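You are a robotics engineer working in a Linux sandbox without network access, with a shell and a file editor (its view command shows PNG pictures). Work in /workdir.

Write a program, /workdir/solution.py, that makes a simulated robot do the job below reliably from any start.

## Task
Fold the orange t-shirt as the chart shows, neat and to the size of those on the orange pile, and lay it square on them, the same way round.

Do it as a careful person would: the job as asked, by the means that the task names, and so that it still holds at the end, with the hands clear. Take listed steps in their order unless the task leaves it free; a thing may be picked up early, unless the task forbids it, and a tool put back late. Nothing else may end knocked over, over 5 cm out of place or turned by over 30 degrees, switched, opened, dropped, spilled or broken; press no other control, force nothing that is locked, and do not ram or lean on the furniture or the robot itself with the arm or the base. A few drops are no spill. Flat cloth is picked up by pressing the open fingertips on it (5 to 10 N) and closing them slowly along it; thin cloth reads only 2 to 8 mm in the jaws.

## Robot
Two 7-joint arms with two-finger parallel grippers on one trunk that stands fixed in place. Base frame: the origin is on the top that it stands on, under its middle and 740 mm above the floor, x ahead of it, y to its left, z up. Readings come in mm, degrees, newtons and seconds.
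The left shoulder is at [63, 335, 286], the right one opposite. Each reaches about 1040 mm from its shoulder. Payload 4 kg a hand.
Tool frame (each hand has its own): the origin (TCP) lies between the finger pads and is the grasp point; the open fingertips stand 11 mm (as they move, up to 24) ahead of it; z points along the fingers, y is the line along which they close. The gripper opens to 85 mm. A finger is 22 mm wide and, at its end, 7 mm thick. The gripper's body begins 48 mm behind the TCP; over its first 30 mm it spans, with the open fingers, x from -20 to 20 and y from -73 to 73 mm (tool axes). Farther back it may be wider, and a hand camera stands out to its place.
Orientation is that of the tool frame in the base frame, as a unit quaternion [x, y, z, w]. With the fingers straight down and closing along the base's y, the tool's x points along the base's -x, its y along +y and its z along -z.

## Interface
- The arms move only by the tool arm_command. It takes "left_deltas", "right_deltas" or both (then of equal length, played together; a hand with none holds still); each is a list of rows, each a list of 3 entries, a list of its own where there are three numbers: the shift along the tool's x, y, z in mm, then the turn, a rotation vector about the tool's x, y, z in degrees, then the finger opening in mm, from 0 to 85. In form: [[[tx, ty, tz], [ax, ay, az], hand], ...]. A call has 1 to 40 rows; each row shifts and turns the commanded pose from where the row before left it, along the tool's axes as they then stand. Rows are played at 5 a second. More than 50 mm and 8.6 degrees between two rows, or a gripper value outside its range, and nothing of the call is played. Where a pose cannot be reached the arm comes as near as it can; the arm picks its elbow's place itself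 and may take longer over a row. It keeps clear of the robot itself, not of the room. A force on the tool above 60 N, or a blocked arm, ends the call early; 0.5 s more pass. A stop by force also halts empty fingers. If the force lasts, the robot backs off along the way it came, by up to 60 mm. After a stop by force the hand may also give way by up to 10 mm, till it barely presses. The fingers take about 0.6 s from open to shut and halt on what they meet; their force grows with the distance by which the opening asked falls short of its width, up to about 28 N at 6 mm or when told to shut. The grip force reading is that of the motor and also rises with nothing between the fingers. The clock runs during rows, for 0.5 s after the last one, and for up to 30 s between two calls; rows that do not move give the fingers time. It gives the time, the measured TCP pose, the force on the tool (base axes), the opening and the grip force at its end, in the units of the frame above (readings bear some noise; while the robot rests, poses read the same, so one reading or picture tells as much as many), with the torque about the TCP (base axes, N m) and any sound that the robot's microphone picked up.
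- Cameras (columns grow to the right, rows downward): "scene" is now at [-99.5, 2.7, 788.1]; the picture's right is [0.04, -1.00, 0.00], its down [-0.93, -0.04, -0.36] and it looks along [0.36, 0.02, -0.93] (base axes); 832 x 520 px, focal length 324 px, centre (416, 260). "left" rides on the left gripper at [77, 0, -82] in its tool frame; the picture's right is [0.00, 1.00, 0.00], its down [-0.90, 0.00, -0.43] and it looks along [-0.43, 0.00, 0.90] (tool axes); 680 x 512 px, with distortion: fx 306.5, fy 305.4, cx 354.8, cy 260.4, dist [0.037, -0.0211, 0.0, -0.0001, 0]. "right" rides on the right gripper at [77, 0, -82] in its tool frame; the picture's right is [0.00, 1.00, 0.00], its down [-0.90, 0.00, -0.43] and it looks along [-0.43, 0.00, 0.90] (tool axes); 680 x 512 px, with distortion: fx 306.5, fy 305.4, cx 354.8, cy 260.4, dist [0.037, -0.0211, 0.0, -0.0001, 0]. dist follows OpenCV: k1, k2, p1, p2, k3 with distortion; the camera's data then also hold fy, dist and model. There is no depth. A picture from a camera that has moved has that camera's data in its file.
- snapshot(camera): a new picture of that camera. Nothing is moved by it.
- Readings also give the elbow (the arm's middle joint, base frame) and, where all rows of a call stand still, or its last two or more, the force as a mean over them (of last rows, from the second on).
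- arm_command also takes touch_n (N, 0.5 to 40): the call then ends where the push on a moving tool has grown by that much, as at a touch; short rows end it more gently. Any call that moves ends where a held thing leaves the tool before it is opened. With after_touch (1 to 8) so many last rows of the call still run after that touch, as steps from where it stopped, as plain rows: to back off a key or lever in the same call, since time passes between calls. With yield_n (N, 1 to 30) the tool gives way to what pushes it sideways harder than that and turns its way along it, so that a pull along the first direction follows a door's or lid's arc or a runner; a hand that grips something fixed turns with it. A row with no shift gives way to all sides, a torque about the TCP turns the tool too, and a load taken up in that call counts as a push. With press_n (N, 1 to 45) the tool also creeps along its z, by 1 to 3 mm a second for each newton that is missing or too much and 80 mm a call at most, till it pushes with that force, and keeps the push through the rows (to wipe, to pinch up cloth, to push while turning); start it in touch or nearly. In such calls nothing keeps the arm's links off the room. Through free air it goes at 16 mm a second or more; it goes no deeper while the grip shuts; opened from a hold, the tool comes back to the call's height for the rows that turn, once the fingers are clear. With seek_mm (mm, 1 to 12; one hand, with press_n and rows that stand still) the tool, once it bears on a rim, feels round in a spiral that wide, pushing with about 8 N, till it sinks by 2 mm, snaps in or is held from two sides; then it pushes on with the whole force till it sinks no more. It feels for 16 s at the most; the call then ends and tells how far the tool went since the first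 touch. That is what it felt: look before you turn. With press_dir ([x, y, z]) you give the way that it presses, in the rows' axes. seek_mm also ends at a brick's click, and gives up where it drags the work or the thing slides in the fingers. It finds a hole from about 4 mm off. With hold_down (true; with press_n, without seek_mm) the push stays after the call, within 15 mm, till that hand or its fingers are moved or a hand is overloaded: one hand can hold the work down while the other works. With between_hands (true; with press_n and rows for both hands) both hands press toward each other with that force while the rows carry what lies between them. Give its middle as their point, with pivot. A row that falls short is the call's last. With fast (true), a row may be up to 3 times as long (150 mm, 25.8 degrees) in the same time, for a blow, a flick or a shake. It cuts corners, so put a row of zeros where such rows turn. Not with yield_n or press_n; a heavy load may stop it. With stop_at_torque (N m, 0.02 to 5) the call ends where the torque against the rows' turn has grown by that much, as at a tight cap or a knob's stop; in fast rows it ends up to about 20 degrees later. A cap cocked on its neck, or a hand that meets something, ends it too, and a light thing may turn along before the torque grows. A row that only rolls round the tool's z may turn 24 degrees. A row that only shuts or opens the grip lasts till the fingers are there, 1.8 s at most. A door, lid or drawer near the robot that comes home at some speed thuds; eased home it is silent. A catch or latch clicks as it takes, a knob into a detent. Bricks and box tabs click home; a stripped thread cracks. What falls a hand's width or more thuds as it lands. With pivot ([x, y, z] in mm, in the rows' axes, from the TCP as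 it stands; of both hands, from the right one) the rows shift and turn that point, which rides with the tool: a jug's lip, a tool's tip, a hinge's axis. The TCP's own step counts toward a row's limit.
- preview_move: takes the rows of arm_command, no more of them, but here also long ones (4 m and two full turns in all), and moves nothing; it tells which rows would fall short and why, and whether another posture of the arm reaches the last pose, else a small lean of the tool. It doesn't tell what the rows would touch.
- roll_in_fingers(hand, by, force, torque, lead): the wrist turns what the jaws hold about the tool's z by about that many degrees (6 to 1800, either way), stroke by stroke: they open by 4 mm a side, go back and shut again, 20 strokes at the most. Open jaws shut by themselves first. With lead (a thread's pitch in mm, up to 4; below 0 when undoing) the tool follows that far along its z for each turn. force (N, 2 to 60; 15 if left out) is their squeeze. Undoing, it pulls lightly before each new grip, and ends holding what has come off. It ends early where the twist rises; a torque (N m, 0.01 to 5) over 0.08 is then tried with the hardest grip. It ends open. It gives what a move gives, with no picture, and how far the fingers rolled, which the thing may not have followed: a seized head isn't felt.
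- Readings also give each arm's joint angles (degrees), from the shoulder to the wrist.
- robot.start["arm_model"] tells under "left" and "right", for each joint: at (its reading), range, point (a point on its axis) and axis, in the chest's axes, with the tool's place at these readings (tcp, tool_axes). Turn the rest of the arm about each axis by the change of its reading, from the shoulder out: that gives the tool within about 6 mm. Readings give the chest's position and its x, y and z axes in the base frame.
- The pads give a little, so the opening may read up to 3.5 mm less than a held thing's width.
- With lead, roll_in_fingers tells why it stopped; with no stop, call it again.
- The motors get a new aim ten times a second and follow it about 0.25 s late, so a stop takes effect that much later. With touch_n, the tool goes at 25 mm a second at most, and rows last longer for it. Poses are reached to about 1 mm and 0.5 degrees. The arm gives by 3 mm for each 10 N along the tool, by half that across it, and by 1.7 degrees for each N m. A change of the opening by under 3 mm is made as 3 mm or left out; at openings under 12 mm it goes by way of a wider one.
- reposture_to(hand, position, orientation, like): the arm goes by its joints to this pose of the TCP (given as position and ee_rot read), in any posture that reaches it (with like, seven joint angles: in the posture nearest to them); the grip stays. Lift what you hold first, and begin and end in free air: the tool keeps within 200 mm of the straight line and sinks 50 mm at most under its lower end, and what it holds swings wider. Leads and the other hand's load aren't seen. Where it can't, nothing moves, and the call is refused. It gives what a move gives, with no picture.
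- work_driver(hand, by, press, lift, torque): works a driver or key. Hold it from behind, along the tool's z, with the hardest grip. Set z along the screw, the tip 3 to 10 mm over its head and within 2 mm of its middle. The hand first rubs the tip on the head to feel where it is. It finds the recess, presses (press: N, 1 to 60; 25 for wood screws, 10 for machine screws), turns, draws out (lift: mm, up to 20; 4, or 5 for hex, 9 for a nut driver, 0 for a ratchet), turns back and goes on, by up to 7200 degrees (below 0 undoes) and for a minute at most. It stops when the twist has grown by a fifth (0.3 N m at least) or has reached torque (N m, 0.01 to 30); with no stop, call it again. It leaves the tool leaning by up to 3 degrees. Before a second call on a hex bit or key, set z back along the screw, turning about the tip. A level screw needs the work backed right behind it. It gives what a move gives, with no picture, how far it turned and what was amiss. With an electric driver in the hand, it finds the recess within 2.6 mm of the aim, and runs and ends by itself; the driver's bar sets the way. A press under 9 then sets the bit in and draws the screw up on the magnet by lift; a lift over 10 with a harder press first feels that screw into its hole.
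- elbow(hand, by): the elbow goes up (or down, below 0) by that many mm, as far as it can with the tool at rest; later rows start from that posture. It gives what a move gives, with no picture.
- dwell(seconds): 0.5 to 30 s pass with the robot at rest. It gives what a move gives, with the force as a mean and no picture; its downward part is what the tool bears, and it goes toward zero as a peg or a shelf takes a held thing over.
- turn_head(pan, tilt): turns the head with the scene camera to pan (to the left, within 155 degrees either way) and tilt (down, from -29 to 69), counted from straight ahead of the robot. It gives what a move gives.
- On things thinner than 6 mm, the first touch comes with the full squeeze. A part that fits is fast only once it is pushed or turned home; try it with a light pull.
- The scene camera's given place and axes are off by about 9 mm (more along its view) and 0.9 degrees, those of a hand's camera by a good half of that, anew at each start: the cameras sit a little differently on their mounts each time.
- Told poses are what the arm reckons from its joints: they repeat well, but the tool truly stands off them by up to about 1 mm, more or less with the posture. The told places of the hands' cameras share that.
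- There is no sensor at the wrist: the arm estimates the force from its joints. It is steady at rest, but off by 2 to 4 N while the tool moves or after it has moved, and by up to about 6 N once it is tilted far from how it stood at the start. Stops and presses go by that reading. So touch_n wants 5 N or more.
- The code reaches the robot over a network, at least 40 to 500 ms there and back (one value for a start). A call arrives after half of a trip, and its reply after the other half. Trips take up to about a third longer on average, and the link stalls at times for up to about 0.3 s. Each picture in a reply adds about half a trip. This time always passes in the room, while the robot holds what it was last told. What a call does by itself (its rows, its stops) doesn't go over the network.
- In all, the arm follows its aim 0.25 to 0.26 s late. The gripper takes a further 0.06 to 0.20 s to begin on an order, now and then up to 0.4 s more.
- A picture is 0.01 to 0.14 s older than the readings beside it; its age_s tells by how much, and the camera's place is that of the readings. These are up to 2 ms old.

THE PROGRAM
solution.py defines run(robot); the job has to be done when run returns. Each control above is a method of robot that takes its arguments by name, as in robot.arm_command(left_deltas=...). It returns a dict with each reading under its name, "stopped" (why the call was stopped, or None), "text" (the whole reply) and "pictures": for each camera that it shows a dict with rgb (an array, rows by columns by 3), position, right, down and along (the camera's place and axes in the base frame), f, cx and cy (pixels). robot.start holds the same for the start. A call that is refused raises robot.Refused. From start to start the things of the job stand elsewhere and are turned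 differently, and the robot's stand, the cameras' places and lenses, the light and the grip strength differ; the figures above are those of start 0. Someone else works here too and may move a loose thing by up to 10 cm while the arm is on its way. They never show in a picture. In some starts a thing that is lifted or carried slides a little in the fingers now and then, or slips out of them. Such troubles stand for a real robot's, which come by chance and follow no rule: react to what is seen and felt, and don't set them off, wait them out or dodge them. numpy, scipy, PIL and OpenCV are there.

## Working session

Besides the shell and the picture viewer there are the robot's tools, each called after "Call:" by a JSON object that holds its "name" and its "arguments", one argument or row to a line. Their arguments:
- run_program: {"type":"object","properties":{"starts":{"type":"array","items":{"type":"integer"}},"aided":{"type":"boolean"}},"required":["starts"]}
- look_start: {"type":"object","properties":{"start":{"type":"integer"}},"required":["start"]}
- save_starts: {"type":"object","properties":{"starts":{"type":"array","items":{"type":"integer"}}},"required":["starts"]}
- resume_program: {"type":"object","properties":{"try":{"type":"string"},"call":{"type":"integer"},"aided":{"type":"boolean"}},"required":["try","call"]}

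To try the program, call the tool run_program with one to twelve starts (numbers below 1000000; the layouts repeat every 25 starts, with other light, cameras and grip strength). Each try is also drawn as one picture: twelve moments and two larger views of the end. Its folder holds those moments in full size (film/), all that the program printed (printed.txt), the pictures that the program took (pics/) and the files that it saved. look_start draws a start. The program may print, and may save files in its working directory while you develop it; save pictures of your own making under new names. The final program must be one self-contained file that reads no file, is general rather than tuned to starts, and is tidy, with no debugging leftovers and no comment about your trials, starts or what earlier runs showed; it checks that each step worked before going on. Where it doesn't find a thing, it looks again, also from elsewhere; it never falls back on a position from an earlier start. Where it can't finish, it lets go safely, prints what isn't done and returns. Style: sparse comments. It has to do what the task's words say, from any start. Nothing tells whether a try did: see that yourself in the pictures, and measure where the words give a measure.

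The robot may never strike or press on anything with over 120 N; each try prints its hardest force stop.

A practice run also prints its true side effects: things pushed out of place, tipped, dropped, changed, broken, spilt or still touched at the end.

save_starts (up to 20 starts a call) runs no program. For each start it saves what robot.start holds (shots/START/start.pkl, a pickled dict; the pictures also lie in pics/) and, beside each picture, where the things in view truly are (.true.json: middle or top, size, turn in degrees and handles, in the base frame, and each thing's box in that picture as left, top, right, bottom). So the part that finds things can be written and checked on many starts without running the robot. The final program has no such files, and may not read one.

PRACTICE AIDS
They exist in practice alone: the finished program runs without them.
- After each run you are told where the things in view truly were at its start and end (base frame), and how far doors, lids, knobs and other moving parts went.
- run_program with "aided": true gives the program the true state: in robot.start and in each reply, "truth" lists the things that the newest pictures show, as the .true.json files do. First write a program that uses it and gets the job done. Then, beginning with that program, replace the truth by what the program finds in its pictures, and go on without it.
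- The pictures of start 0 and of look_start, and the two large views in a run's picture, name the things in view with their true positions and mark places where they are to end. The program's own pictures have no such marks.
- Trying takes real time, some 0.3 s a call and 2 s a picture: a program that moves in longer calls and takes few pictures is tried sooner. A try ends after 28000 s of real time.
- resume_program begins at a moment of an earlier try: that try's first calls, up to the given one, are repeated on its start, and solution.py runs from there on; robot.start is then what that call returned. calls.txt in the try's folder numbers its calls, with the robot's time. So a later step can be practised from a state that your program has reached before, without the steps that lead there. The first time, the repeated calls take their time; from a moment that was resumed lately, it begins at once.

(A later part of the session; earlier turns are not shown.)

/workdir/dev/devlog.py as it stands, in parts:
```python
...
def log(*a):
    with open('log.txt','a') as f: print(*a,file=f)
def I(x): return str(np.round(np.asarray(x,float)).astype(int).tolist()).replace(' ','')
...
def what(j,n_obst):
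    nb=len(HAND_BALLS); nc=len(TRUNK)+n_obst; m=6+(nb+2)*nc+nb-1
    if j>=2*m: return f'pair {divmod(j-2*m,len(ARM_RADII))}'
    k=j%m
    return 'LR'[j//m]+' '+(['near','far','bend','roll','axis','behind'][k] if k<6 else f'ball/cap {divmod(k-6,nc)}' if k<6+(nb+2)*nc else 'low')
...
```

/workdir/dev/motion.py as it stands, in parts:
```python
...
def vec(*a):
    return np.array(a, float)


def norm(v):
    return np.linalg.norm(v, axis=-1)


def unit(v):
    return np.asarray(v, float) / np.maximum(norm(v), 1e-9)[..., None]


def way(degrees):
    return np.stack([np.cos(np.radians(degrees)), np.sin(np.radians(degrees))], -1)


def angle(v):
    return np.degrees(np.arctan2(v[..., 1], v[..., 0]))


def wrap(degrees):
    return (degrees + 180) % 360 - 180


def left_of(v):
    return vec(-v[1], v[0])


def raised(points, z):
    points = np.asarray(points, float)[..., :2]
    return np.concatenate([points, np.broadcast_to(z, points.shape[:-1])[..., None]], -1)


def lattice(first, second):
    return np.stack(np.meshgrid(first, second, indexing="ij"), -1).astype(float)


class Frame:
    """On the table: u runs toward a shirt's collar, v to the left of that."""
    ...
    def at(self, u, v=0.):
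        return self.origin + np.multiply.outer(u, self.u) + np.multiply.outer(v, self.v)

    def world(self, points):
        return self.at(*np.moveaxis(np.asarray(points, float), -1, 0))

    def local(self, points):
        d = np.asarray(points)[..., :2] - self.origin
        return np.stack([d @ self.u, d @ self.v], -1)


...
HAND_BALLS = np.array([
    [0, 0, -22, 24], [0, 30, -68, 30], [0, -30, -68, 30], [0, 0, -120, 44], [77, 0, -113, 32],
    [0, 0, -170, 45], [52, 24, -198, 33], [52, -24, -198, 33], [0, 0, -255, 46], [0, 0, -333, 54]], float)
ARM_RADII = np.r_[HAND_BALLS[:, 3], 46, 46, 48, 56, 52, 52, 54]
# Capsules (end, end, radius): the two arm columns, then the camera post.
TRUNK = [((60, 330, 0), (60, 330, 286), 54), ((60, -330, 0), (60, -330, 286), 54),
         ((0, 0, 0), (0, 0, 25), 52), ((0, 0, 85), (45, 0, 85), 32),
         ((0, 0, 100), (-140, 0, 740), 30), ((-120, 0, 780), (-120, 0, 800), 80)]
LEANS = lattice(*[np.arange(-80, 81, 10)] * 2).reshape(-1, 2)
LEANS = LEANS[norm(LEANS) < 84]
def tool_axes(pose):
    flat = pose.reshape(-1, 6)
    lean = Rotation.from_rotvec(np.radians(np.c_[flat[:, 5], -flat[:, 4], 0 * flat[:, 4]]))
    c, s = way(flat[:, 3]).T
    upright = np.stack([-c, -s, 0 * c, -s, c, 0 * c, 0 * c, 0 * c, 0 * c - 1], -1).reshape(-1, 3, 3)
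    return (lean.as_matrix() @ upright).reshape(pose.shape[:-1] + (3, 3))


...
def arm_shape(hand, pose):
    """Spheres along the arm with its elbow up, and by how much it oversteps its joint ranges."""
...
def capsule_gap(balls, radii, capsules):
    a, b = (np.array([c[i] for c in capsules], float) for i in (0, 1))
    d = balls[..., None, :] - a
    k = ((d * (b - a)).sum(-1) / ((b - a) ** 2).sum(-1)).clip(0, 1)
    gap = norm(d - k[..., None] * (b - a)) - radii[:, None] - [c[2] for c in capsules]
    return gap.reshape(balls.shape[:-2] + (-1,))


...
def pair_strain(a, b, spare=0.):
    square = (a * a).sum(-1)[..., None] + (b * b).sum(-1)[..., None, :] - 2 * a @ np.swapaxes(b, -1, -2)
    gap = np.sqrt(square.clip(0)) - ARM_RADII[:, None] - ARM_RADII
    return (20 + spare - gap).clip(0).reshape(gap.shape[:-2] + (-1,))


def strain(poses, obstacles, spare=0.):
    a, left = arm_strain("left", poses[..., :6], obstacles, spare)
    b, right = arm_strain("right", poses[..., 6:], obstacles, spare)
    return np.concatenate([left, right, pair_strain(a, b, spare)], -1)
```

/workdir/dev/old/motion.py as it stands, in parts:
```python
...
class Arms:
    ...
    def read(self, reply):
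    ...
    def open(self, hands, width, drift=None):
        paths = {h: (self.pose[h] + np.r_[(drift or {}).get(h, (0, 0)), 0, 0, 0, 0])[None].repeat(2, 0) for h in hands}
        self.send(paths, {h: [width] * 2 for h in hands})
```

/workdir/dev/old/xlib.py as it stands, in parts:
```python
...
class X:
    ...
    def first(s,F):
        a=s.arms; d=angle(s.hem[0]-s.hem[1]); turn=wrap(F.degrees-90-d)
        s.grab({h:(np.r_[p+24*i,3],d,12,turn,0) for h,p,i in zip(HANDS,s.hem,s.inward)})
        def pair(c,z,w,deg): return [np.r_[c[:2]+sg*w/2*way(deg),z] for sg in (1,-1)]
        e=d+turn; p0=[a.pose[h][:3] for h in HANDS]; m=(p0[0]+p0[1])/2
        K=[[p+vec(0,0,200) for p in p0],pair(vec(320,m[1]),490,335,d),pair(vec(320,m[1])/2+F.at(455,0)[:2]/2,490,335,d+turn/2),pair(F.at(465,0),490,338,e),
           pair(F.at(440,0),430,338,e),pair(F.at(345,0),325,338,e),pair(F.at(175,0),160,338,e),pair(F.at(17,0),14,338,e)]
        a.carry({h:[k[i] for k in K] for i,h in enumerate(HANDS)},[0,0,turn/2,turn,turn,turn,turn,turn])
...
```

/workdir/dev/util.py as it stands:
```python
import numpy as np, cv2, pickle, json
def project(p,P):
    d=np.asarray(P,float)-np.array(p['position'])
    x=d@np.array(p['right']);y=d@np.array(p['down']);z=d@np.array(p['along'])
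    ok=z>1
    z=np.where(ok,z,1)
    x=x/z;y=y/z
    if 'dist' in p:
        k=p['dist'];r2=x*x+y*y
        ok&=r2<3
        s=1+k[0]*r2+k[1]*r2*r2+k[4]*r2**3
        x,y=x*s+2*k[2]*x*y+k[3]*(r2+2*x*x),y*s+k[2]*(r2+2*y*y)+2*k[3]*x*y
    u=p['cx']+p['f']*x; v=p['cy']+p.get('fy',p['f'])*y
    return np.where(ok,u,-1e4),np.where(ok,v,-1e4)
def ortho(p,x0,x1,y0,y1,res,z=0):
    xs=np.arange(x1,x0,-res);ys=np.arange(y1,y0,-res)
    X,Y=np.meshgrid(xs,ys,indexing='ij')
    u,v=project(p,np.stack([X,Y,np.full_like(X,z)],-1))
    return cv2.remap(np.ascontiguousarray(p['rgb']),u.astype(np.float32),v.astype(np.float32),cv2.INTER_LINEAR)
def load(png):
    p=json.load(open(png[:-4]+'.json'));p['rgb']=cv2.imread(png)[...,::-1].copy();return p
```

Call:
{"name": "run_program", "arguments": {
  "starts": [2,4,7,10,12,13],
  "aided": true
}}

```text
start 2: the program ran to its end; ended at 91 s after 135 calls; force stops 0; side effects: none; picture: runs/013_start2/film.png
truly, at the start (base frame, mm): orange t-shirt middle [177.0, -177.0, 23.0], its own corners (two of the hem, then the upper outer ends) [[353.0, -46.0, 2.0], [296.0, -369.0, 2.0], [77.0, -212.0, 1.0], [79.0, -128.0, 1.0]], the middle of its top edge [113.0, -197.0, 35.0], 37% lying open; folded orange t-shirt middle [225.0, -543.0, 31.0], turned 103.0 degrees; folded orange t-shirt middle [225.0, -553.0, 10.0], turned 100.0 degrees
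truly, at the end (base frame, mm): orange t-shirt middle [177.0, -177.0, 23.0], its own corners (two of the hem, then the upper outer ends) [[353.0, -46.0, 2.0], [296.0, -369.0, 2.0], [77.0, -212.0, 1.0], [79.0, -128.0, 1.0]], the middle of its top edge [113.0, -197.0, 35.0], 37% lying open; folded orange t-shirt middle [225.0, -543.0, 31.0], turned 103.0 degrees; folded orange t-shirt middle [225.0, -553.0, 10.0], turned 100.0 degrees

start 4: the program ran to its end; ended at 74 s after 133 calls; force stops 0; side effects: none; picture: runs/013_start4/film.png
truly, at the start (base frame, mm): orange t-shirt middle [153.0, -183.0, 23.0], its own corners (two of the hem, then the upper outer ends) [[317.0, -39.0, 2.0], [286.0, -365.0, 2.0], [55.0, -226.0, 1.0], [50.0, -142.0, 1.0]], the middle of its top edge [90.0, -208.0, 35.0], 38% lying open; folded orange t-shirt middle [148.0, -612.0, 31.0], turned 115.0 degrees; folded orange t-shirt middle [151.0, -615.0, 10.0], turned 112.0 degrees
truly, at the end (base frame, mm): orange t-shirt middle [153.0, -183.0, 23.0], its own corners (two of the hem, then the upper outer ends) [[317.0, -39.0, 2.0], [286.0, -365.0, 2.0], [55.0, -226.0, 1.0], [50.0, -142.0, 1.0]], the middle of its top edge [90.0, -208.0, 35.0], 38% lying open; folded orange t-shirt middle [148.0, -612.0, 31.0], turned 115.0 degrees; folded orange t-shirt middle [151.0, -615.0, 10.0], turned 112.0 degrees

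start 7: the program ran to its end; ended at 121 s after 121 calls; force stops 0; side effects: none; picture: runs/013_start7/film.png
truly, at the start (base frame, mm): orange t-shirt middle [116.0, -187.0, 23.0], its own corners (two of the hem, then the upper outer ends) [[260.0, -23.0, 2.0], [272.0, -350.0, 2.0], [25.0, -243.0, 1.0], [9.0, -161.0, 1.0]], the middle of its top edge [58.0, -221.0, 35.0], 38% lying open; folded orange t-shirt middle [210.0, -549.0, 31.0], turned 69.0 degrees; folded orange t-shirt middle [211.0, -555.0, 10.0], turned 67.0 degrees
truly, at the end (base frame, mm): orange t-shirt middle [116.0, -187.0, 23.0], its own corners (two of the hem, then the upper outer ends) [[260.0, -23.0, 2.0], [272.0, -350.0, 2.0], [25.0, -243.0, 1.0], [9.0, -161.0, 1.0]], the middle of its top edge [58.0, -221.0, 35.0], 38% lying open; folded orange t-shirt middle [210.0, -549.0, 31.0], turned 69.0 degrees; folded orange t-shirt middle [211.0, -555.0, 10.0], turned 67.0 degrees

start 10: the program ran to its end; ended at 83 s after 132 calls; force stops 0; side effects: none; picture: runs/013_start10/film.png
truly, at the start (base frame, mm): orange t-shirt middle [155.0, -205.0, 23.0], its own corners (two of the hem, then the upper outer ends) [[340.0, -89.0, 2.0], [257.0, -406.0, 2.0], [52.0, -232.0, 1.0], [60.0, -148.0, 1.0]], the middle of its top edge [89.0, -220.0, 35.0], 38% lying open; folded orange t-shirt middle [165.0, -574.0, 31.0], turned 67.0 degrees; folded orange t-shirt middle [166.0, -582.0, 10.0], turned 64.0 degrees
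truly, at the end (base frame, mm): orange t-shirt middle [155.0, -205.0, 23.0], its own corners (two of the hem, then the upper outer ends) [[340.0, -89.0, 2.0], [257.0, -406.0, 2.0], [52.0, -232.0, 1.0], [60.0, -148.0, 1.0]], the middle of its top edge [89.0, -220.0, 35.0], 38% lying open; folded orange t-shirt middle [165.0, -574.0, 31.0], turned 67.0 degrees; folded orange t-shirt middle [166.0, -582.0, 10.0], turned 64.0 degrees

start 12: the program ran to its end; ended at 83 s after 133 calls; force stops 0; side effects: none; picture: runs/013_start12/film.png
truly, at the start (base frame, mm): orange t-shirt middle [133.0, -163.0, 23.0], its own corners (two of the hem, then the upper outer ends) [[332.0, -71.0, 2.0], [209.0, -375.0, 2.0], [27.0, -176.0, 1.0], [47.0, -95.0, 1.0]], the middle of its top edge [66.0, -169.0, 35.0], 37% lying open; folded orange t-shirt middle [187.0, -602.0, 31.0], turned 74.0 degrees; folded orange t-shirt middle [189.0, -604.0, 10.0], turned 72.0 degrees
truly, at the end (base frame, mm): orange t-shirt middle [133.0, -163.0, 23.0], its own corners (two of the hem, then the upper outer ends) [[332.0, -71.0, 2.0], [209.0, -375.0, 2.0], [27.0, -176.0, 1.0], [47.0, -95.0, 1.0]], the middle of its top edge [66.0, -169.0, 35.0], 37% lying open; folded orange t-shirt middle [187.0, -602.0, 31.0], turned 74.0 degrees; folded orange t-shirt middle [189.0, -604.0, 10.0], turned 72.0 degrees; folding chart middle [-189.0, -302.0, 133.0], turned 90.0 degrees

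start 13: the program ran to its end; ended at 114 s after 132 calls; force stops 0; side effects: none; picture: runs/013_start13/film.png
truly, at the start (base frame, mm): orange t-shirt middle [163.0, -154.0, 23.0], its own corners (two of the hem, then the upper outer ends) [[293.0, 21.0, 2.0], [332.0, -305.0, 2.0], [77.0, -217.0, 1.0], [55.0, -136.0, 1.0]], the middle of its top edge [108.0, -192.0, 35.0], 38% lying open; folded orange t-shirt middle [215.0, -557.0, 31.0], turned 109.0 degrees; folded orange t-shirt middle [217.0, -565.0, 10.0], turned 106.0 degrees
truly, at the end (base frame, mm): orange t-shirt middle [163.0, -154.0, 23.0], its own corners (two of the hem, then the upper outer ends) [[293.0, 21.0, 2.0], [332.0, -305.0, 2.0], [77.0, -217.0, 1.0], [55.0, -136.0, 1.0]], the middle of its top edge [108.0, -192.0, 35.0], 38% lying open; folded orange t-shirt middle [215.0, -557.0, 31.0], turned 109.0 degrees; folded orange t-shirt middle [217.0, -565.0, 10.0], turned 106.0 degrees
```

```bash
cd /workdir; python - <<'E'
import json,glob,re,collections
D=[x for f in glob.glob('runs/013*/probe.json') for x in json.load(open(f))]
print(len(D))
for x in D[:3]: print(x['k'],x['lead'],x['text'][:500],'\n')
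c=collections.Counter(re.sub(r'[-\d.]+','#',x['text'])[:170] for x in D)
for k,n in c.most_common(8): print(n,repr(k))
E
```

```text
682
2 9 every row is in reach 

2 9 every row is in reach 

2 9 every row is in reach 

328 'every row is in reach'
15 "left hand would fall short: row #, #, #, #, #, #, #, #, #, # (row #: the arm would meet the robot's body; short by # mm and # degrees; no clear posture reaches the last p"
14 'left hand would fall short: row #, #, #, #, #, # (row #: the arm would meet the other arm; short by # mm and # degrees; no clear posture reaches the last pose from here; '
13 'left hand would fall short: row #, #, #, # (row #: the arm would meet the other arm; short by # mm and # degrees; no clear posture reaches the last pose from here; it doe'
13 'left hand would fall short: row #, #, #, #, #, #, #, #, #, #, #, # (row #: the arm would meet the other arm; short by # mm and # degrees; no clear posture reaches the las'
13 "left hand would fall short: row #, #, #, #, #, # (row #: the arm would meet the robot's body; short by # mm and # degrees; no clear posture reaches the last pose from her"
12 'left hand would fall short: row #, #, #, #, #, #, # (row #: the arm would meet the other arm; short by # mm and # degrees; no clear posture reaches the last pose from her'
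11 'left hand would fall short: row #, #, # (row #: the arm would meet the other arm; short by # mm and # degrees; no clear posture reaches the last pose from here; it does w'
```

```bash
cd /workdir; cat > dev/fitcol.py <<'E'
import json,glob,re,collections,sys
exec(open('/workdir/dev/motion.py').read()); exec(open('/workdir/dev/devlog.py').read())
D=[x for f in glob.glob('/workdir/runs/013*/probe.json') for x in json.load(open(f))]
B=[];Fr=[];K=[];skip=0
for x in D:
    s,q,r=map(np.array,(x['s'],x['q'],x['r'])); fine=np.linspace(s,q,29)
    m=re.search(r'short: row (\d+)',x['text'])
    if not m: Fr+=[np.r_[p,r] for p in fine[-12::2]]; continue
    i=int(m[1])-x['lead']
    if i<2 or 'would meet' not in x['text']: skip+=1; continue
    B.append(np.r_[(fine[i]+fine[i-1])/2,r]); K.append(x['k']); Fr+=[np.r_[p,r] for p in fine[:i-1][::-2][:5]]
B=np.array(B);Fr=np.array(Fr);K=np.array(K)
if __name__=='__main__':
    print(len(B),len(Fr),skip)
    S=strain(B,[],40)-40; S[:,:6]=-99; m=(S.shape[1]-len(ARM_RADII)**2)//2; S[:,m:2*m]=-99
    g=collections.defaultdict(list)
    for s in S: g[what(int(s.argmax()),0)].append(int(s.max()))
    for k,v in sorted(g.items(),key=lambda kv:-len(kv[1]))[:26]: print(k,len(v),sorted(v)[:14],max(v))
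    print(np.percentile(S.max(1),[0,2,10,50,90]))
E
python dev/fitcol.py
```

```text
352 3665 2
L ball/cap (0, 1) 55 [-4, -3, -1, -1, 0, 0, 1, 2, 2, 2, 3, 3, 3, 3] 15
L ball/cap (4, 1) 45 [0, 7, 13, 13, 14, 14, 15, 15, 16, 16, 16, 16, 17, 17] 31
L ball/cap (1, 1) 45 [-1, 0, 0, 0, 2, 5, 5, 6, 6, 7, 7, 9, 9, 9] 20
L ball/cap (2, 1) 27 [-6, 0, 2, 3, 4, 5, 5, 7, 7, 7, 8, 8, 9, 10] 22
L ball/cap (9, 4) 14 [30, 33, 34, 34, 42, 42, 42, 44, 45, 46, 48, 51, 51, 53] 53
L ball/cap (4, 4) 14 [35, 36, 37, 38, 40, 42, 42, 43, 44, 44, 44, 46, 48, 49] 49
L ball/cap (0, 3) 13 [14, 26, 30, 33, 34, 35, 36, 37, 39, 40, 46, 51, 56] 56
L ball/cap (6, 1) 12 [8, 10, 15, 16, 17, 22, 22, 23, 23, 24, 28, 30] 30
pair (4, 16) 11 [16, 20, 22, 28, 28, 34, 37, 38, 40, 52, 61] 61
L ball/cap (1, 3) 7 [18, 28, 35, 41, 48, 48, 50] 50
L ball/cap (3, 1) 7 [-11, -5, -4, -2, -1, 0, 1] 1
L ball/cap (6, 4) 7 [30, 32, 38, 40, 41, 41, 45] 45
pair (9, 9) 6 [21, 32, 37, 38, 39, 41] 41
L ball/cap (7, 4) 6 [34, 37, 37, 40, 44, 47] 47
pair (4, 5) 5 [34, 42, 45, 47, 55] 55
L ball/cap (5, 1) 5 [0, 6, 7, 15, 22] 22
pair (5, 4) 4 [45, 47, 65, 68] 68
pair (8, 16) 4 [14, 15, 21, 48] 48
pair (5, 5) 3 [37, 38, 43] 43
pair (3, 16) 3 [9, 11, 19] 19
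pair (9, 11) 3 [10, 25, 34] 34
pair (6, 16) 3 [-1, 15, 33] 33
L ball/cap (10, 4) 3 [31, 33, 44] 44
pair (1, 16) 3 [12, 20, 20] 20
L ball/cap (1, 4) 3 [22, 22, 31] 31
pair (5, 16) 2 [19, 46] 46
[-11.06877845  -2.18372919   4.72189745  19.17830059  46.57492784]
```

```bash
cd /workdir; cat > /tmp/f2.py <<'E'
__name__='x'
exec(open('/workdir/dev/fitcol.py').read())
from scipy.optimize import least_squares
HB0=HAND_BALLS.copy()
def model(p,P):
    hb=HB0.copy(); hb[:,3]=p[[0,1,1,2,3,4,5,5,6,7]]; hb[1,1]=p[8]; hb[2,1]=-p[8]; hb[1:3,2]=p[9]; hb[4,0]=p[10]; hb[4,2]=p[11]; hb[0,2]=p[12]; hb[6:8,0]=p[13]; hb[6,1]=p[14]; hb[7,1]=-p[14]; hb[6:8,2]=p[15]
    global HAND_BALLS; HAND_BALLS=hb
    R=np.r_[hb[:,3],p[16],p[16],48,56,p[17],p[17],p[17]]
    a=arm_shape('left',P[:,:6])[0]; b=arm_shape('right',P[:,6:])[0]
    caps=[((60,-330,0),(60,-330,286),p[18]),((60,-330,p[19]),(60,-330,300),p[20]),((0,0,0),(0,0,25),p[21]),((0,0,p[25]),(p[24],0,p[25]),p[22]),((0,0,100),(-140,0,740),p[23])]
    g1=capsule_gap(a[:,:12],R[:12],caps).min(-1)
    g2=(norm(a[:,:,None]-b[:,None])-R[:,None]-R).reshape(len(P),-1).min(-1)
    return np.minimum(g1,g2)-p[26]
p0=vec(24,30,44,32,45,33,46,54, 30,-68,77,-113,-22,52,24,-198, 46,52, 50,250,56,52,32,30,45,85, 10)
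Fs=Fr[::2]
def res(p): 
    return np.r_[model(p,B).clip(0)*3+model(p,B).clip(None,0)*.4,model(p,Fs).clip(None,0)*.3,(p-p0)*.3]
r=least_squares(res,p0,loss='soft_l1',f_scale=6,max_nfev=40,diff_step=1e-3); p=r.x
print(np.round(p).astype(int).tolist())
g=model(p,B)
for k in range(3): print(k,np.round(np.percentile(g[K==k],[0,10,50,90,97,100])))
print(np.round(np.percentile(model(p,Fs),[0,1,5,20])))
E
time python /tmp/f2.py
```

```text
[-4, -14, 20, -7, 22, -8, 27, 28, 51, -68, 75, -120, -19, 57, 29, -194, 19, 40, 52, 268, 59, 52, -1, 8, 42, 116, 38]
0 [-34. -14.  -6.   0.   3.  17.]
1 [-29. -23.  -7.   1.   3.   6.]
2 [-37. -20.  -4.   5.  13.  14.]
[-36. -24. -15.  -1.]
real	0m41.884s
user	0m40.955s
sys	0m3.427s
```

```bash
cd /workdir; cat > /tmp/f3.py <<'E'
__name__='x'
exec(open('/workdir/dev/fitcol.py').read())
P=B[K==0]; ax=tool_axes(P[:,:6]); out=collections.defaultdict(list)
for p,A in zip(P,ax):
    a=arm_shape('left',p[:6])[0]; b=arm_shape('right',p[6:])[0]
    g=capsule_gap(a[:12],ARM_RADII[:12],TRUNK[1:2]); i=g.argmin()
    if pair_strain(a,b,40).max()-40>14-g[i]: continue
    c=a[i]; z=min(c[2],286); n=unit(vec(60,-330,z)-c); loc=n@A
    out[min(i,4) if i!=2 else 1].append((int(c[2]),int(g[i]),I(loc*10)))
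for k,v in sorted(out.items()): print(k,' '.join('z%d:%d%s'%t for t in sorted(v)))
E
python /tmp/f3.py
```

```text
0 z75:-1[-8,2,6] z88:5[-5,3,8] z95:6[1,5,9] z99:4[2,4,9] z107:4[4,4,8] z108:7[-5,-7,4] z110:5[3,-8,6] z113:5[6,4,7] z115:7[-6,-6,6] z118:7[-7,-5,4] z123:2[-8,1,6] z132:7[5,5,7] z145:10[5,5,7] z146:7[-1,9,4] z152:0[-9,-4,4] z155:0[-8,-4,5] z158:7[0,6,8] z161:6[-3,7,6] z164:8[-7,-6,4] z166:1[-4,1,9] z170:4[6,4,7] z170:11[-2,-8,6] z171:10[-2,6,7] z173:5[4,7,6] z180:8[-3,-7,7] z192:2[6,5,6] z195:0[-9,-4,1] z198:3[-7,-7,2] z201:0[-9,3,3] z201:9[-2,-6,8] z210:7[-4,4,8] z212:7[6,5,7] z215:2[-7,-3,6] z217:7[-7,-4,5] z232:10[4,7,6] z233:6[-5,-7,4] z237:10[4,5,8] z240:1[9,0,5] z240:3[5,2,8] z243:3[6,6,5] z243:15[-5,-7,5] z244:1[7,1,7] z246:11[-5,3,8] z250:5[-8,-3,5] z252:6[-7,-6,4] z258:8[-1,-9,5] z262:12[7,-4,7] z266:17[3,6,8] z271:6[7,3,6] z276:0[9,-1,5] z282:11[4,0,9] z288:14[4,3,8] z288:18[-1,-9,5] z302:14[5,-4,8] z344:15[-1,3,9]
1 z81:-5[-7,-7,2] z102:10[-1,-9,-3] z127:-1[5,8,4] z127:0[-9,-3,3] z131:6[-9,-3,3] z133:-1[-8,-3,5] z135:0[-5,-8,4] z139:1[5,7,5] z142:8[0,-10,0] z143:14[-10,1,-1] z144:0[-6,8,3] z145:-2[3,8,6] z147:-3[5,7,5] z149:1[-5,8,4] z151:5[-4,-5,7] z152:-8[-9,-1,4] z152:-4[5,8,4] z154:3[2,10,1] z162:0[-4,9,2] z163:1[-7,7,4] z164:1[0,10,2] z167:6[-9,-1,3] z169:4[-2,-6,7] z170:15[-1,9,-3] z172:7[-7,7,-1] z173:1[-10,1,0] z177:11[-4,-9,-1] z177:11[2,10,-1] z180:0[-8,-5,4] z186:0[-6,-8,3] z192:0[-2,9,5] z194:-6[1,9,4] z195:0[1,9,5] z197:-2[4,9,3] z200:1[5,6,6] z201:-6[7,7,2] z202:-4[-10,2,0] z205:1[-9,-5,2] z209:1[-6,7,4] z219:4[-4,9,-2] z222:4[-8,5,-2] z223:-3[-10,0,1] z223:-2[-5,-9,1] z225:-3[-3,9,2] z228:-2[-7,-5,5] z229:8[-5,-5,7] z244:3[-1,-7,7] z245:0[3,8,5] z247:6[-4,-9,0] z251:0[-1,9,5] z252:3[6,7,5] z252:6[4,6,7] z259:2[5,7,4] z261:4[6,8,1] z262:-4[-5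,6,6] z263:1[-6,-8,2] z267:0[-7,-5,6] z267:3[6,5,7] z267:7[0,7,7] z267:8[-1,10,-1] z269:0[2,9,4] z276:13[4,9,0] z278:-1[-8,-2,6] z282:8[5,6,7] z291:9[-6,-6,5] z294:20[2,-10,-1] z295:3[-1,9,4] z300:6[1,7,7] z302:13[4,6,7] z304:5[-7,-4,6] z308:4[-7,4,6] z345:14[2,-6,8]
3 z190:12[-4,9,-1] z203:18[-10,3,1] z225:15[-9,3,1] z241:14[-10,0,2] z254:19[-9,-4,1] z264:16[-10,0,3] z278:25[-9,3,3]
4 z162:-9[9,-5,1] z168:-1[-3,-9,1] z180:-1[5,9,1] z197:-11[7,7,0] z210:-9[9,4,-2] z210:-8[9,5,-1] z213:-17[7,-4,6] z214:-8[-3,-10,0] z215:-15[10,-1,2] z220:-10[7,4,5] z225:13[-10,1,1] z226:-12[8,-4,4] z230:-9[4,9,-1] z232:-16[10,0,-1] z232:-10[4,9,1] z234:-15[5,8,-2] z234:-11[7,5,4] z234:-11[8,-2,6] z234:-6[9,4,-1] z235:-4[8,-6,1] z239:3[7,6,5] z242:-9[9,-4,3] z243:-9[6,7,4] z243:-8[9,5,-1] z243:-1[7,3,6] z245:0[5,-8,1] z254:-14[3,9,-2] z255:7[-9,-5,1] z256:-13[6,-6,6] z257:-4[10,0,2] z260:0[3,9,-2] z261:-10[8,0,6] z264:-12[3,-9,4] z267:-9[9,5,0] z267:-7[6,7,-3] z267:-7[9,2,3] z267:-2[8,5,0] z268:-9[8,-4,5] z269:-6[9,3,2] z270:-2[5,8,3] z272:-5[9,-1,4] z273:-9[7,-5,4] z274:-2[9,5,0] z275:-1[5,8,1] z278:6[5,8,-2] z279:-7[3,-9,2] z282:-7[7,7,3] z286:-3[10,0,2] z286:-3[9,5,0] z286:-2[7,-1,7] z294:-3[9,3,2] z296:0[5,5,7] z303:-15[6,1,8] z303:13[5,7,-4] z306:-5[8,-2,6] z312:6[-10,2,2] z322:-3[5,-2,8] z324:-12[5,-3,8] z325:5[3,9,3] z331:-2[4,2,9] z332:-5[6,7,4] z337:0[0,10,3]
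```

```bash
cd /workdir; python - <<'E'
s=open('dev/motion.py').read()
s=s.replace("[0, 0, -120, 44], [77, 0, -113, 32]","[0, 0, -108, 45], [77, 0, -113, 32]").replace("[0, 0, -170, 45]","[0, 0, -165, 45]")
a=s.index("# Capsules (end"); b=s.index("LEANS = lattice")
s=s[:a]+'''# Capsules (end, end, radius): the arms' columns and shoulders, then the camera post.
TRUNK = [((60, y, low), (60, y, 290), r) for y in (330, -330) for low, r in ((0, 55), (270, 64))]
TRUNK += [((0, 0, 0), (0, 0, 25), 50), ((0, 0, 85), (45, 0, 85), 27),
          ((0, 0, 100), (-140, 0, 740), 24), ((-120, 0, 780), (-120, 0, 800), 80)]
'''+s[b:]
open('dev/motion.py','w').write(s)
E
python dev/fitcol.py | tail -1
cat > dev/vision.py <<'E'


# ---------------------------------------------------------------- vision

class View:
    """A picture with its camera; error is the mount's shift (mm) and turn (degrees) in camera axes."""

    def __init__(self, picture, error=np.zeros(6)):
        self.picture, self.rgb = picture, np.ascontiguousarray(picture["rgb"])
        axes = np.array([picture["right"], picture["down"], picture["along"]], float).T
        self.place = np.array(picture["position"], float) + axes @ error[:3]
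        self.axes = axes @ Rotation.from_rotvec(error[3:], degrees=True).as_matrix()
        self.focal = vec(picture["f"], picture.get("fy", picture["f"]))
        self.centre = vec(picture["cx"], picture["cy"])
        self.dist = np.array(picture.get("dist", np.zeros(5)), float)

    def pixels(self, points):
        d = (np.asarray(points, float) - self.place) @ self.axes
        p = d[..., :2] / d[..., 2:].clip(1)
        r2 = (p * p).sum(-1, keepdims=True)
        k1, k2, p1, p2, k3 = self.dist
        q = p * (1 + r2 * (k1 + r2 * (k2 + r2 * k3)) + 2 * (p @ vec(p2, p1))[..., None]) + r2 * vec(p2, p1)
        return np.where(r2 < 3, q * self.focal + self.centre, -1e3)

    def ground(self, pixels, z):
        p = ((np.asarray(pixels, float) - self.centre) / self.focal).reshape(-1, 1, 2)
        p = cv2.undistortPoints(p, np.eye(3), self.dist).reshape(-1, 2)
        rays = np.c_[p, np.ones(len(p))] @ self.axes.T
        hits = self.place + rays * ((z - self.place[2]) / rays[:, 2:].clip(None, -1e-3))
        return hits[:, :2].reshape(np.shape(pixels))

    def sample(self, image, grid, z):
        """The image at a grid of points on the level z; zero outside the picture."""
        p = self.pixels(raised(grid, z)).astype(np.float32)
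        return cv2.remap(image, p[..., 0], p[..., 1], cv2.INTER_LINEAR)

    def orange(self):
        """Above 0.5 on orange cloth."""
        r, g, b = np.moveaxis(cv2.GaussianBlur(self.rgb.astype(np.float32), (0, 0), .7), -1, 0)
        return ((r - g) / (r + g + 12) / .44).clip(0, 1) * (b < .62 * r + 8)

    def cloth(self, grid, z):
        """1 on orange cloth, -1 on anything light, 0 where black fingers or the picture's rim hide it."""
        red = self.rgb[..., 0].astype(np.float32)
        light = self.sample(cv2.erode(red, np.ones((7, 7))), grid, z) > .6 * np.percentile(red, 80)
        return np.where(self.sample(self.orange(), grid, z) > .5, 1., -1. * light)

    def outlines(self, z, least):
        """The orange patches' outlines on the level z, largest first."""
        fine = cv2.resize(self.orange(), None, fx=2, fy=2, interpolation=cv2.INTER_LINEAR) > .5
        contours = cv2.findContours(fine.astype(np.uint8), cv2.RETR_EXTERNAL, cv2.CHAIN_APPROX_NONE)[0]
        shapes = [self.ground((c[:, 0] - .5) / 2, z) for c in contours if len(c) > 40]
        return [evenly(s) for s in sorted(shapes, key=area, reverse=True) if least < area(s) < 3e5]


def area(outline):
    return cv2.contourArea(outline.astype(np.float32))


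def hull(outline):
    return cv2.convexHull(outline.astype(np.float32))[:, 0].astype(float)


def depth_in(outline, points):
    """How far inside the outline each point lies; below zero outside."""
    contour = outline.astype(np.float32)
    depths = [cv2.pointPolygonTest(contour, (float(x), float(y)), True) for x, y in points.reshape(-1, 2)]
    return np.reshape(depths, points.shape[:-1])


def along(polygon, step):
    loop = np.vstack([polygon, polygon[:1]])
    run = np.r_[0, np.cumsum(norm(np.diff(loop, axis=0)))]
    return np.stack([np.interp(np.arange(0, run[-1], step), run, column) for column in loop.T], -1)


def evenly(outline):
    """Smoothed, anticlockwise, with a point every 2 mm."""
    loop = along(ndimage.gaussian_filter1d(outline, 1.5, axis=0, mode="wrap"), 2.)
    return loop if cv2.contourArea(loop.astype(np.float32), True) > 0 else loop[::-1]


def fit_line(points):
    """A point on the line and its direction, heedless of strays."""
    dx, dy, x, y = cv2.fitLine(points.astype(np.float32), cv2.DIST_WELSCH, 3, .01, .01).ravel()
    return vec(x, y), vec(dx, dy)


def crossing(a, b):
    return a[0] + a[1] * (left_of(b[1]) @ (b[0] - a[0])) / (left_of(b[1]) @ a[1])


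def corners(loop, reach=30):
    """Sharp corners with straight sides: (point, inward direction, place along the outline)."""
    before, after = np.roll(loop, reach, 0) - loop, np.roll(loop, -reach, 0) - loop
    opening = (angle(before) - angle(after)) % 360
    found = []
    for i in np.flatnonzero((opening == ndimage.minimum_filter1d(opening, 41, mode="wrap")) & (opening < 122)):
        sides = [loop[(i + s * np.arange(5, reach + 6)) % len(loop)] for s in (-1, 1)]
        lines = [fit_line(s) for s in sides]
        bow = max(abs((s - p) @ left_of(d)).max() for s, (p, d) in zip(sides, lines))
        point = crossing(*lines)
        if bow < 4 and norm(point - loop[i]) < 12:
            found.append((point, unit(unit(before[i]) + unit(after[i])), 2. * i))
    return found


# The hem's corners as the wearer's right and left one, and the directions from them into the cloth.
Hem = namedtuple("Hem", "corners inward outline")


def find_hem(view):
    found = []
    for loop in view.outlines(3., 40000.):
        for a, b in product(corners(loop), repeat=2):
            span, run = norm(a[0] - b[0]), (b[2] - a[2]) % (2. * len(loop))
            if 280 < span < 390 and run < 1.2 * span:
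                found.append((abs(span - 335) + abs(run - 350), Hem(vec(b[0], a[0]), vec(b[1], a[1]), loop)))
    return min(found, key=lambda f: f[0])[1] if found else None


def find_neck(loop, expected):
    """The frame at the middle between the collar's tips; of all notches, the one most like the expected."""
    bulges = np.sort(cv2.convexHull(loop.astype(np.float32), returnPoints=False).ravel())
    found = []
    for i, j in zip(bulges, np.roll(bulges, -1)):
        arc = loop[np.arange(i, i + (j - i) % len(loop) + 1) % len(loop)]
        neck = Frame((arc[0] + arc[-1]) / 2, angle(arc[-1] - arc[0]) - 90)
        shift, turn = norm(neck.origin - expected.origin), abs(wrap(neck.degrees - expected.degrees))
        if 70 < norm(arc[-1] - arc[0]) < 135 and 7 < -neck.local(arc)[:, 0].min() < 45 and shift < 190 and turn < 45:
            found.append((shift + 3 * turn, neck))
    return min(found, key=lambda f: f[0])[1] if found else None


def table_edges(view, on_table):
    """Long straight borders, light inside, that have all the given points inside: (outward, offset)."""
    grid = on_table.mean(0) + lattice(*[np.arange(-700, 701, 4)] * 2)
    grey = view.sample(view.rgb.astype(np.float32).mean(-1), grid, 0.)
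    plain = ndimage.minimum_filter((grey > 0) & (view.sample(view.orange(), grid, 0.) < .4), 9)
    fall = -np.stack(np.gradient(ndimage.gaussian_filter(np.log(grey + 4), 1.2)), -1)
    steep = norm(fall)
    ridge = plain & (steep > .02) & (steep > .8 * ndimage.maximum_filter(steep, 3))
    points, directions = grid[ridge], angle(fall[ridge])
    edges = []
    for _ in range(3):
        best = np.zeros(len(points), bool)
        for degrees in np.arange(0, 360, .7):
            offsets = points @ way(degrees)
            fits = (abs(wrap(directions - degrees)) < 15) & (offsets > (on_table @ way(degrees)).max())
            if fits.sum() > best.sum():
                counts = np.convolve(np.bincount((offsets[fits] // 4 + 400).astype(int)), [1, 1, 1])
                fits &= abs(offsets - (counts.argmax() - 400.5) * 4) < 6
                best = max(best, fits, key=np.sum)
        if best.sum() < 200:
            break
        point, direction = fit_line(points[best])
        outward = left_of(direction) * np.sign(left_of(direction) @ (point - on_table.mean(0)))
        edges.append((outward, point @ outward))
        rest = points @ outward < point @ outward - 15
        points, directions = points[rest], directions[rest]
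    return edges


# The frame stands at the middle of the fold end.
Pile = namedtuple("Pile", "frame length width top")


def find_pile(view, z, near):
    """A folded shirt's box on the level z and the middle of its print, which lies toward the fold end."""
    for loop in sorted(view.outlines(z, 25000.), key=lambda o: norm(o.mean(0) - near)):
        rim = hull(loop)
        middle, sides, degrees = cv2.minAreaRect(rim.astype(np.float32))
        if min(sides) < 150 or max(sides) > 320 or area(rim) < .88 * np.prod(sides) or area(loop) < .8 * area(rim):
            continue
        box = Frame(middle, degrees)
        grid = box.world(lattice(*[np.arange(-side / 2 + 12, side / 2 - 12, 1.5) for side in sides]))
        patches, count = ndimage.label(view.sample(view.orange(), grid, z) < .5)
        marks = [grid[patches == k + 1] for k in range(count)]
        marks = [m for m in marks if len(m) > 400 and len(m) * 1.5 ** 2 > .7 * area(hull(m))]
        if not marks:
            continue
        mark = max(marks, key=len).mean(0)
        degrees += 90 * round(wrap(angle(box.origin - mark) - degrees) / 90)
        points = Frame(middle, degrees).local(along(rim, 2.))
        (u0, v0), (u1, v1) = np.percentile(points, [10, 90], axis=0)
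        return Pile(Frame(Frame(middle, degrees).at(u0, (v0 + v1) / 2), degrees), u1 - u0, v1 - v0, z), mark
    return None
E
cat > /tmp/v1.py <<'E'
import sys,glob,json,time; sys.path.insert(0,'/workdir/dev')
for f in ('motion','vision','devlog'): exec(open(f'/workdir/dev/{f}.py').read())
from util import load
L=json.load(open('/workdir/dev/layouts.json'))
B=vec((60,330),(60,-330),(0,0))
for s in list(range(32))+[50,51,55,75]:
    v=View(load(f'/workdir/shots/{s}/pics/000_scene.png')); h=find_hem(v); t=time.time()
    e=table_edges(v,np.r_[B,h.corners]); l=L[str(s%25)]
    print(s,l['a'],l['edge'],[(round(angle(n)),round(o)) for n,o in e],'%.1f'%(time.time()-t),[int(area(o)/1000) for o in v.outlines(20.,600.)])
for f in sorted(glob.glob('/workdir/runs/012*/pics/087_right.png')+glob.glob('/workdir/shots/*/pics/000_right.png')):
    s=int(f.split('/')[-3].split('start')[-1]); l=L[str(s%25)]; r=find_pile(View(load(f)),41.,vec(*l['pile']))
    if r: p,m=r; print(f[9:24],I(p.frame.at(p.length/2)-l['pile']),'%.1f'%wrap(p.frame.degrees-90-l['pyaw']),I([p.length,p.width]),I(p.frame.local(m)))
E
python /tmp/v1.py
```

```text
[-5.04288093  3.3854309   7.78917463 23.42012559 43.20357133]
0 0 364.0 [(0, 364), (172, 159)] 0.2 [62, 14, 1, 1]
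1 45 362.0 [(46, 361)] 0.2 [69, 42, 6, 2, 1, 1]
2 0 436.0 [(1, 435)] 0.2 [60, 6, 4, 3, 2, 1, 0]
3 45 320.0 [(45, 319)] 0.2 [61, 35, 6, 2, 1, 1]
4 0 434.0 [(0, 432)] 0.2 [61, 20, 3, 1, 0]
5 180 86.0 [(180, 86), (0, 749)] 0.2 [63, 9, 8, 2, 1, 1, 1, 0]
6 45 336.0 [(45, 336)] 0.2 [63, 38, 6, 2, 1, 1]
7 0 426.0 [(0, 427), (-179, 420)] 0.2 [62, 7, 4, 2, 1, 1, 0]
8 45 324.0 [(45, 323)] 0.1 [58, 34, 5, 2, 1, 1]
9 0 374.0 [(1, 374)] 0.1 [60, 8, 4, 2, 1, 0, 0]
10 0 434.0 [(0, 433), (180, 403)] 0.2 [59, 11, 4, 3, 1, 0]
11 0 384.0 [(-1, 384), (180, 454)] 0.2 [60, 20, 3, 1, 0, 0]
12 0 442.0 [(-1, 442)] 0.2 [63, 10, 6, 3, 1, 0, 0]
13 0 424.0 [(-1, 425)] 0.2 [60, 4, 3, 3, 1, 0, 0]
14 0 386.0 [(-1, 387), (180, 453)] 0.2 [61, 4, 4, 3, 1, 1, 1, 0]
15 0 418.0 [(0, 419), (175, 70)] 0.2 [57, 11, 2, 1, 0, 0]
16 45 325.0 [(45, 321)] 0.2 [59, 34, 5, 2, 1, 1]
17 45 298.0 [(47, 296), (-134, 530)] 0.2 [58, 34]
18 0 440.0 [(0, 439), (180, 406), (169, 26)] 0.3 [63, 10, 5, 3, 1, 0, 0]
19 0 398.0 [(0, 399), (174, 101)] 0.2 [65, 15, 4, 2, 2, 1, 0]
20 0 370.0 [(0, 369), (180, 454)] 0.2 [58, 16, 4, 1, 0, 0]
21 0 444.0 [(1, 445)] 0.1 [65, 10, 4, 2, 1]
22 0 420.0 [(-1, 421)] 0.1 [61, 11, 4, 3, 2]
23 45 348.0 [(45, 348)] 0.2 [61, 36, 5, 2, 1, 1]
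24 45 340.0 [(44, 340), (-134, 512)] 0.2 [60, 34, 2, 0, 0]
25 0 364.0 [(0, 385)] 0.1 [61, 15]
26 45 362.0 [(45, 339)] 0.2 [62, 37, 5, 2, 1, 1]
27 0 436.0 [(0, 436), (180, 404)] 0.3 [61, 6, 4, 2, 1, 1, 0]
28 45 320.0 [(45, 340)] 0.2 [62, 36, 6, 2, 1, 1]
29 0 434.0 [(0, 415), (179, 411)] 0.2 [58, 19, 3, 1, 0]
30 180 86.0 [(-180, 90), (0, 751)] 0.2 [65, 9, 6, 3, 2, 1]
31 45 336.0 [(45, 352)] 0.2 [61, 35, 5, 2, 0, 0]
50 0 364.0 [(1, 388)] 0.2 [65, 18, 5, 2, 1, 1]
51 45 362.0 [(45, 328)] 0.2 [64, 38, 6, 2, 1, 1]
55 180 86.0 [(-180, 87)] 0.2 [62, 8, 7, 4, 3, 1, 1]
75 0 364.0 [(0, 370)] 0.2 [62, 21, 4, 2, 1, 1]
```

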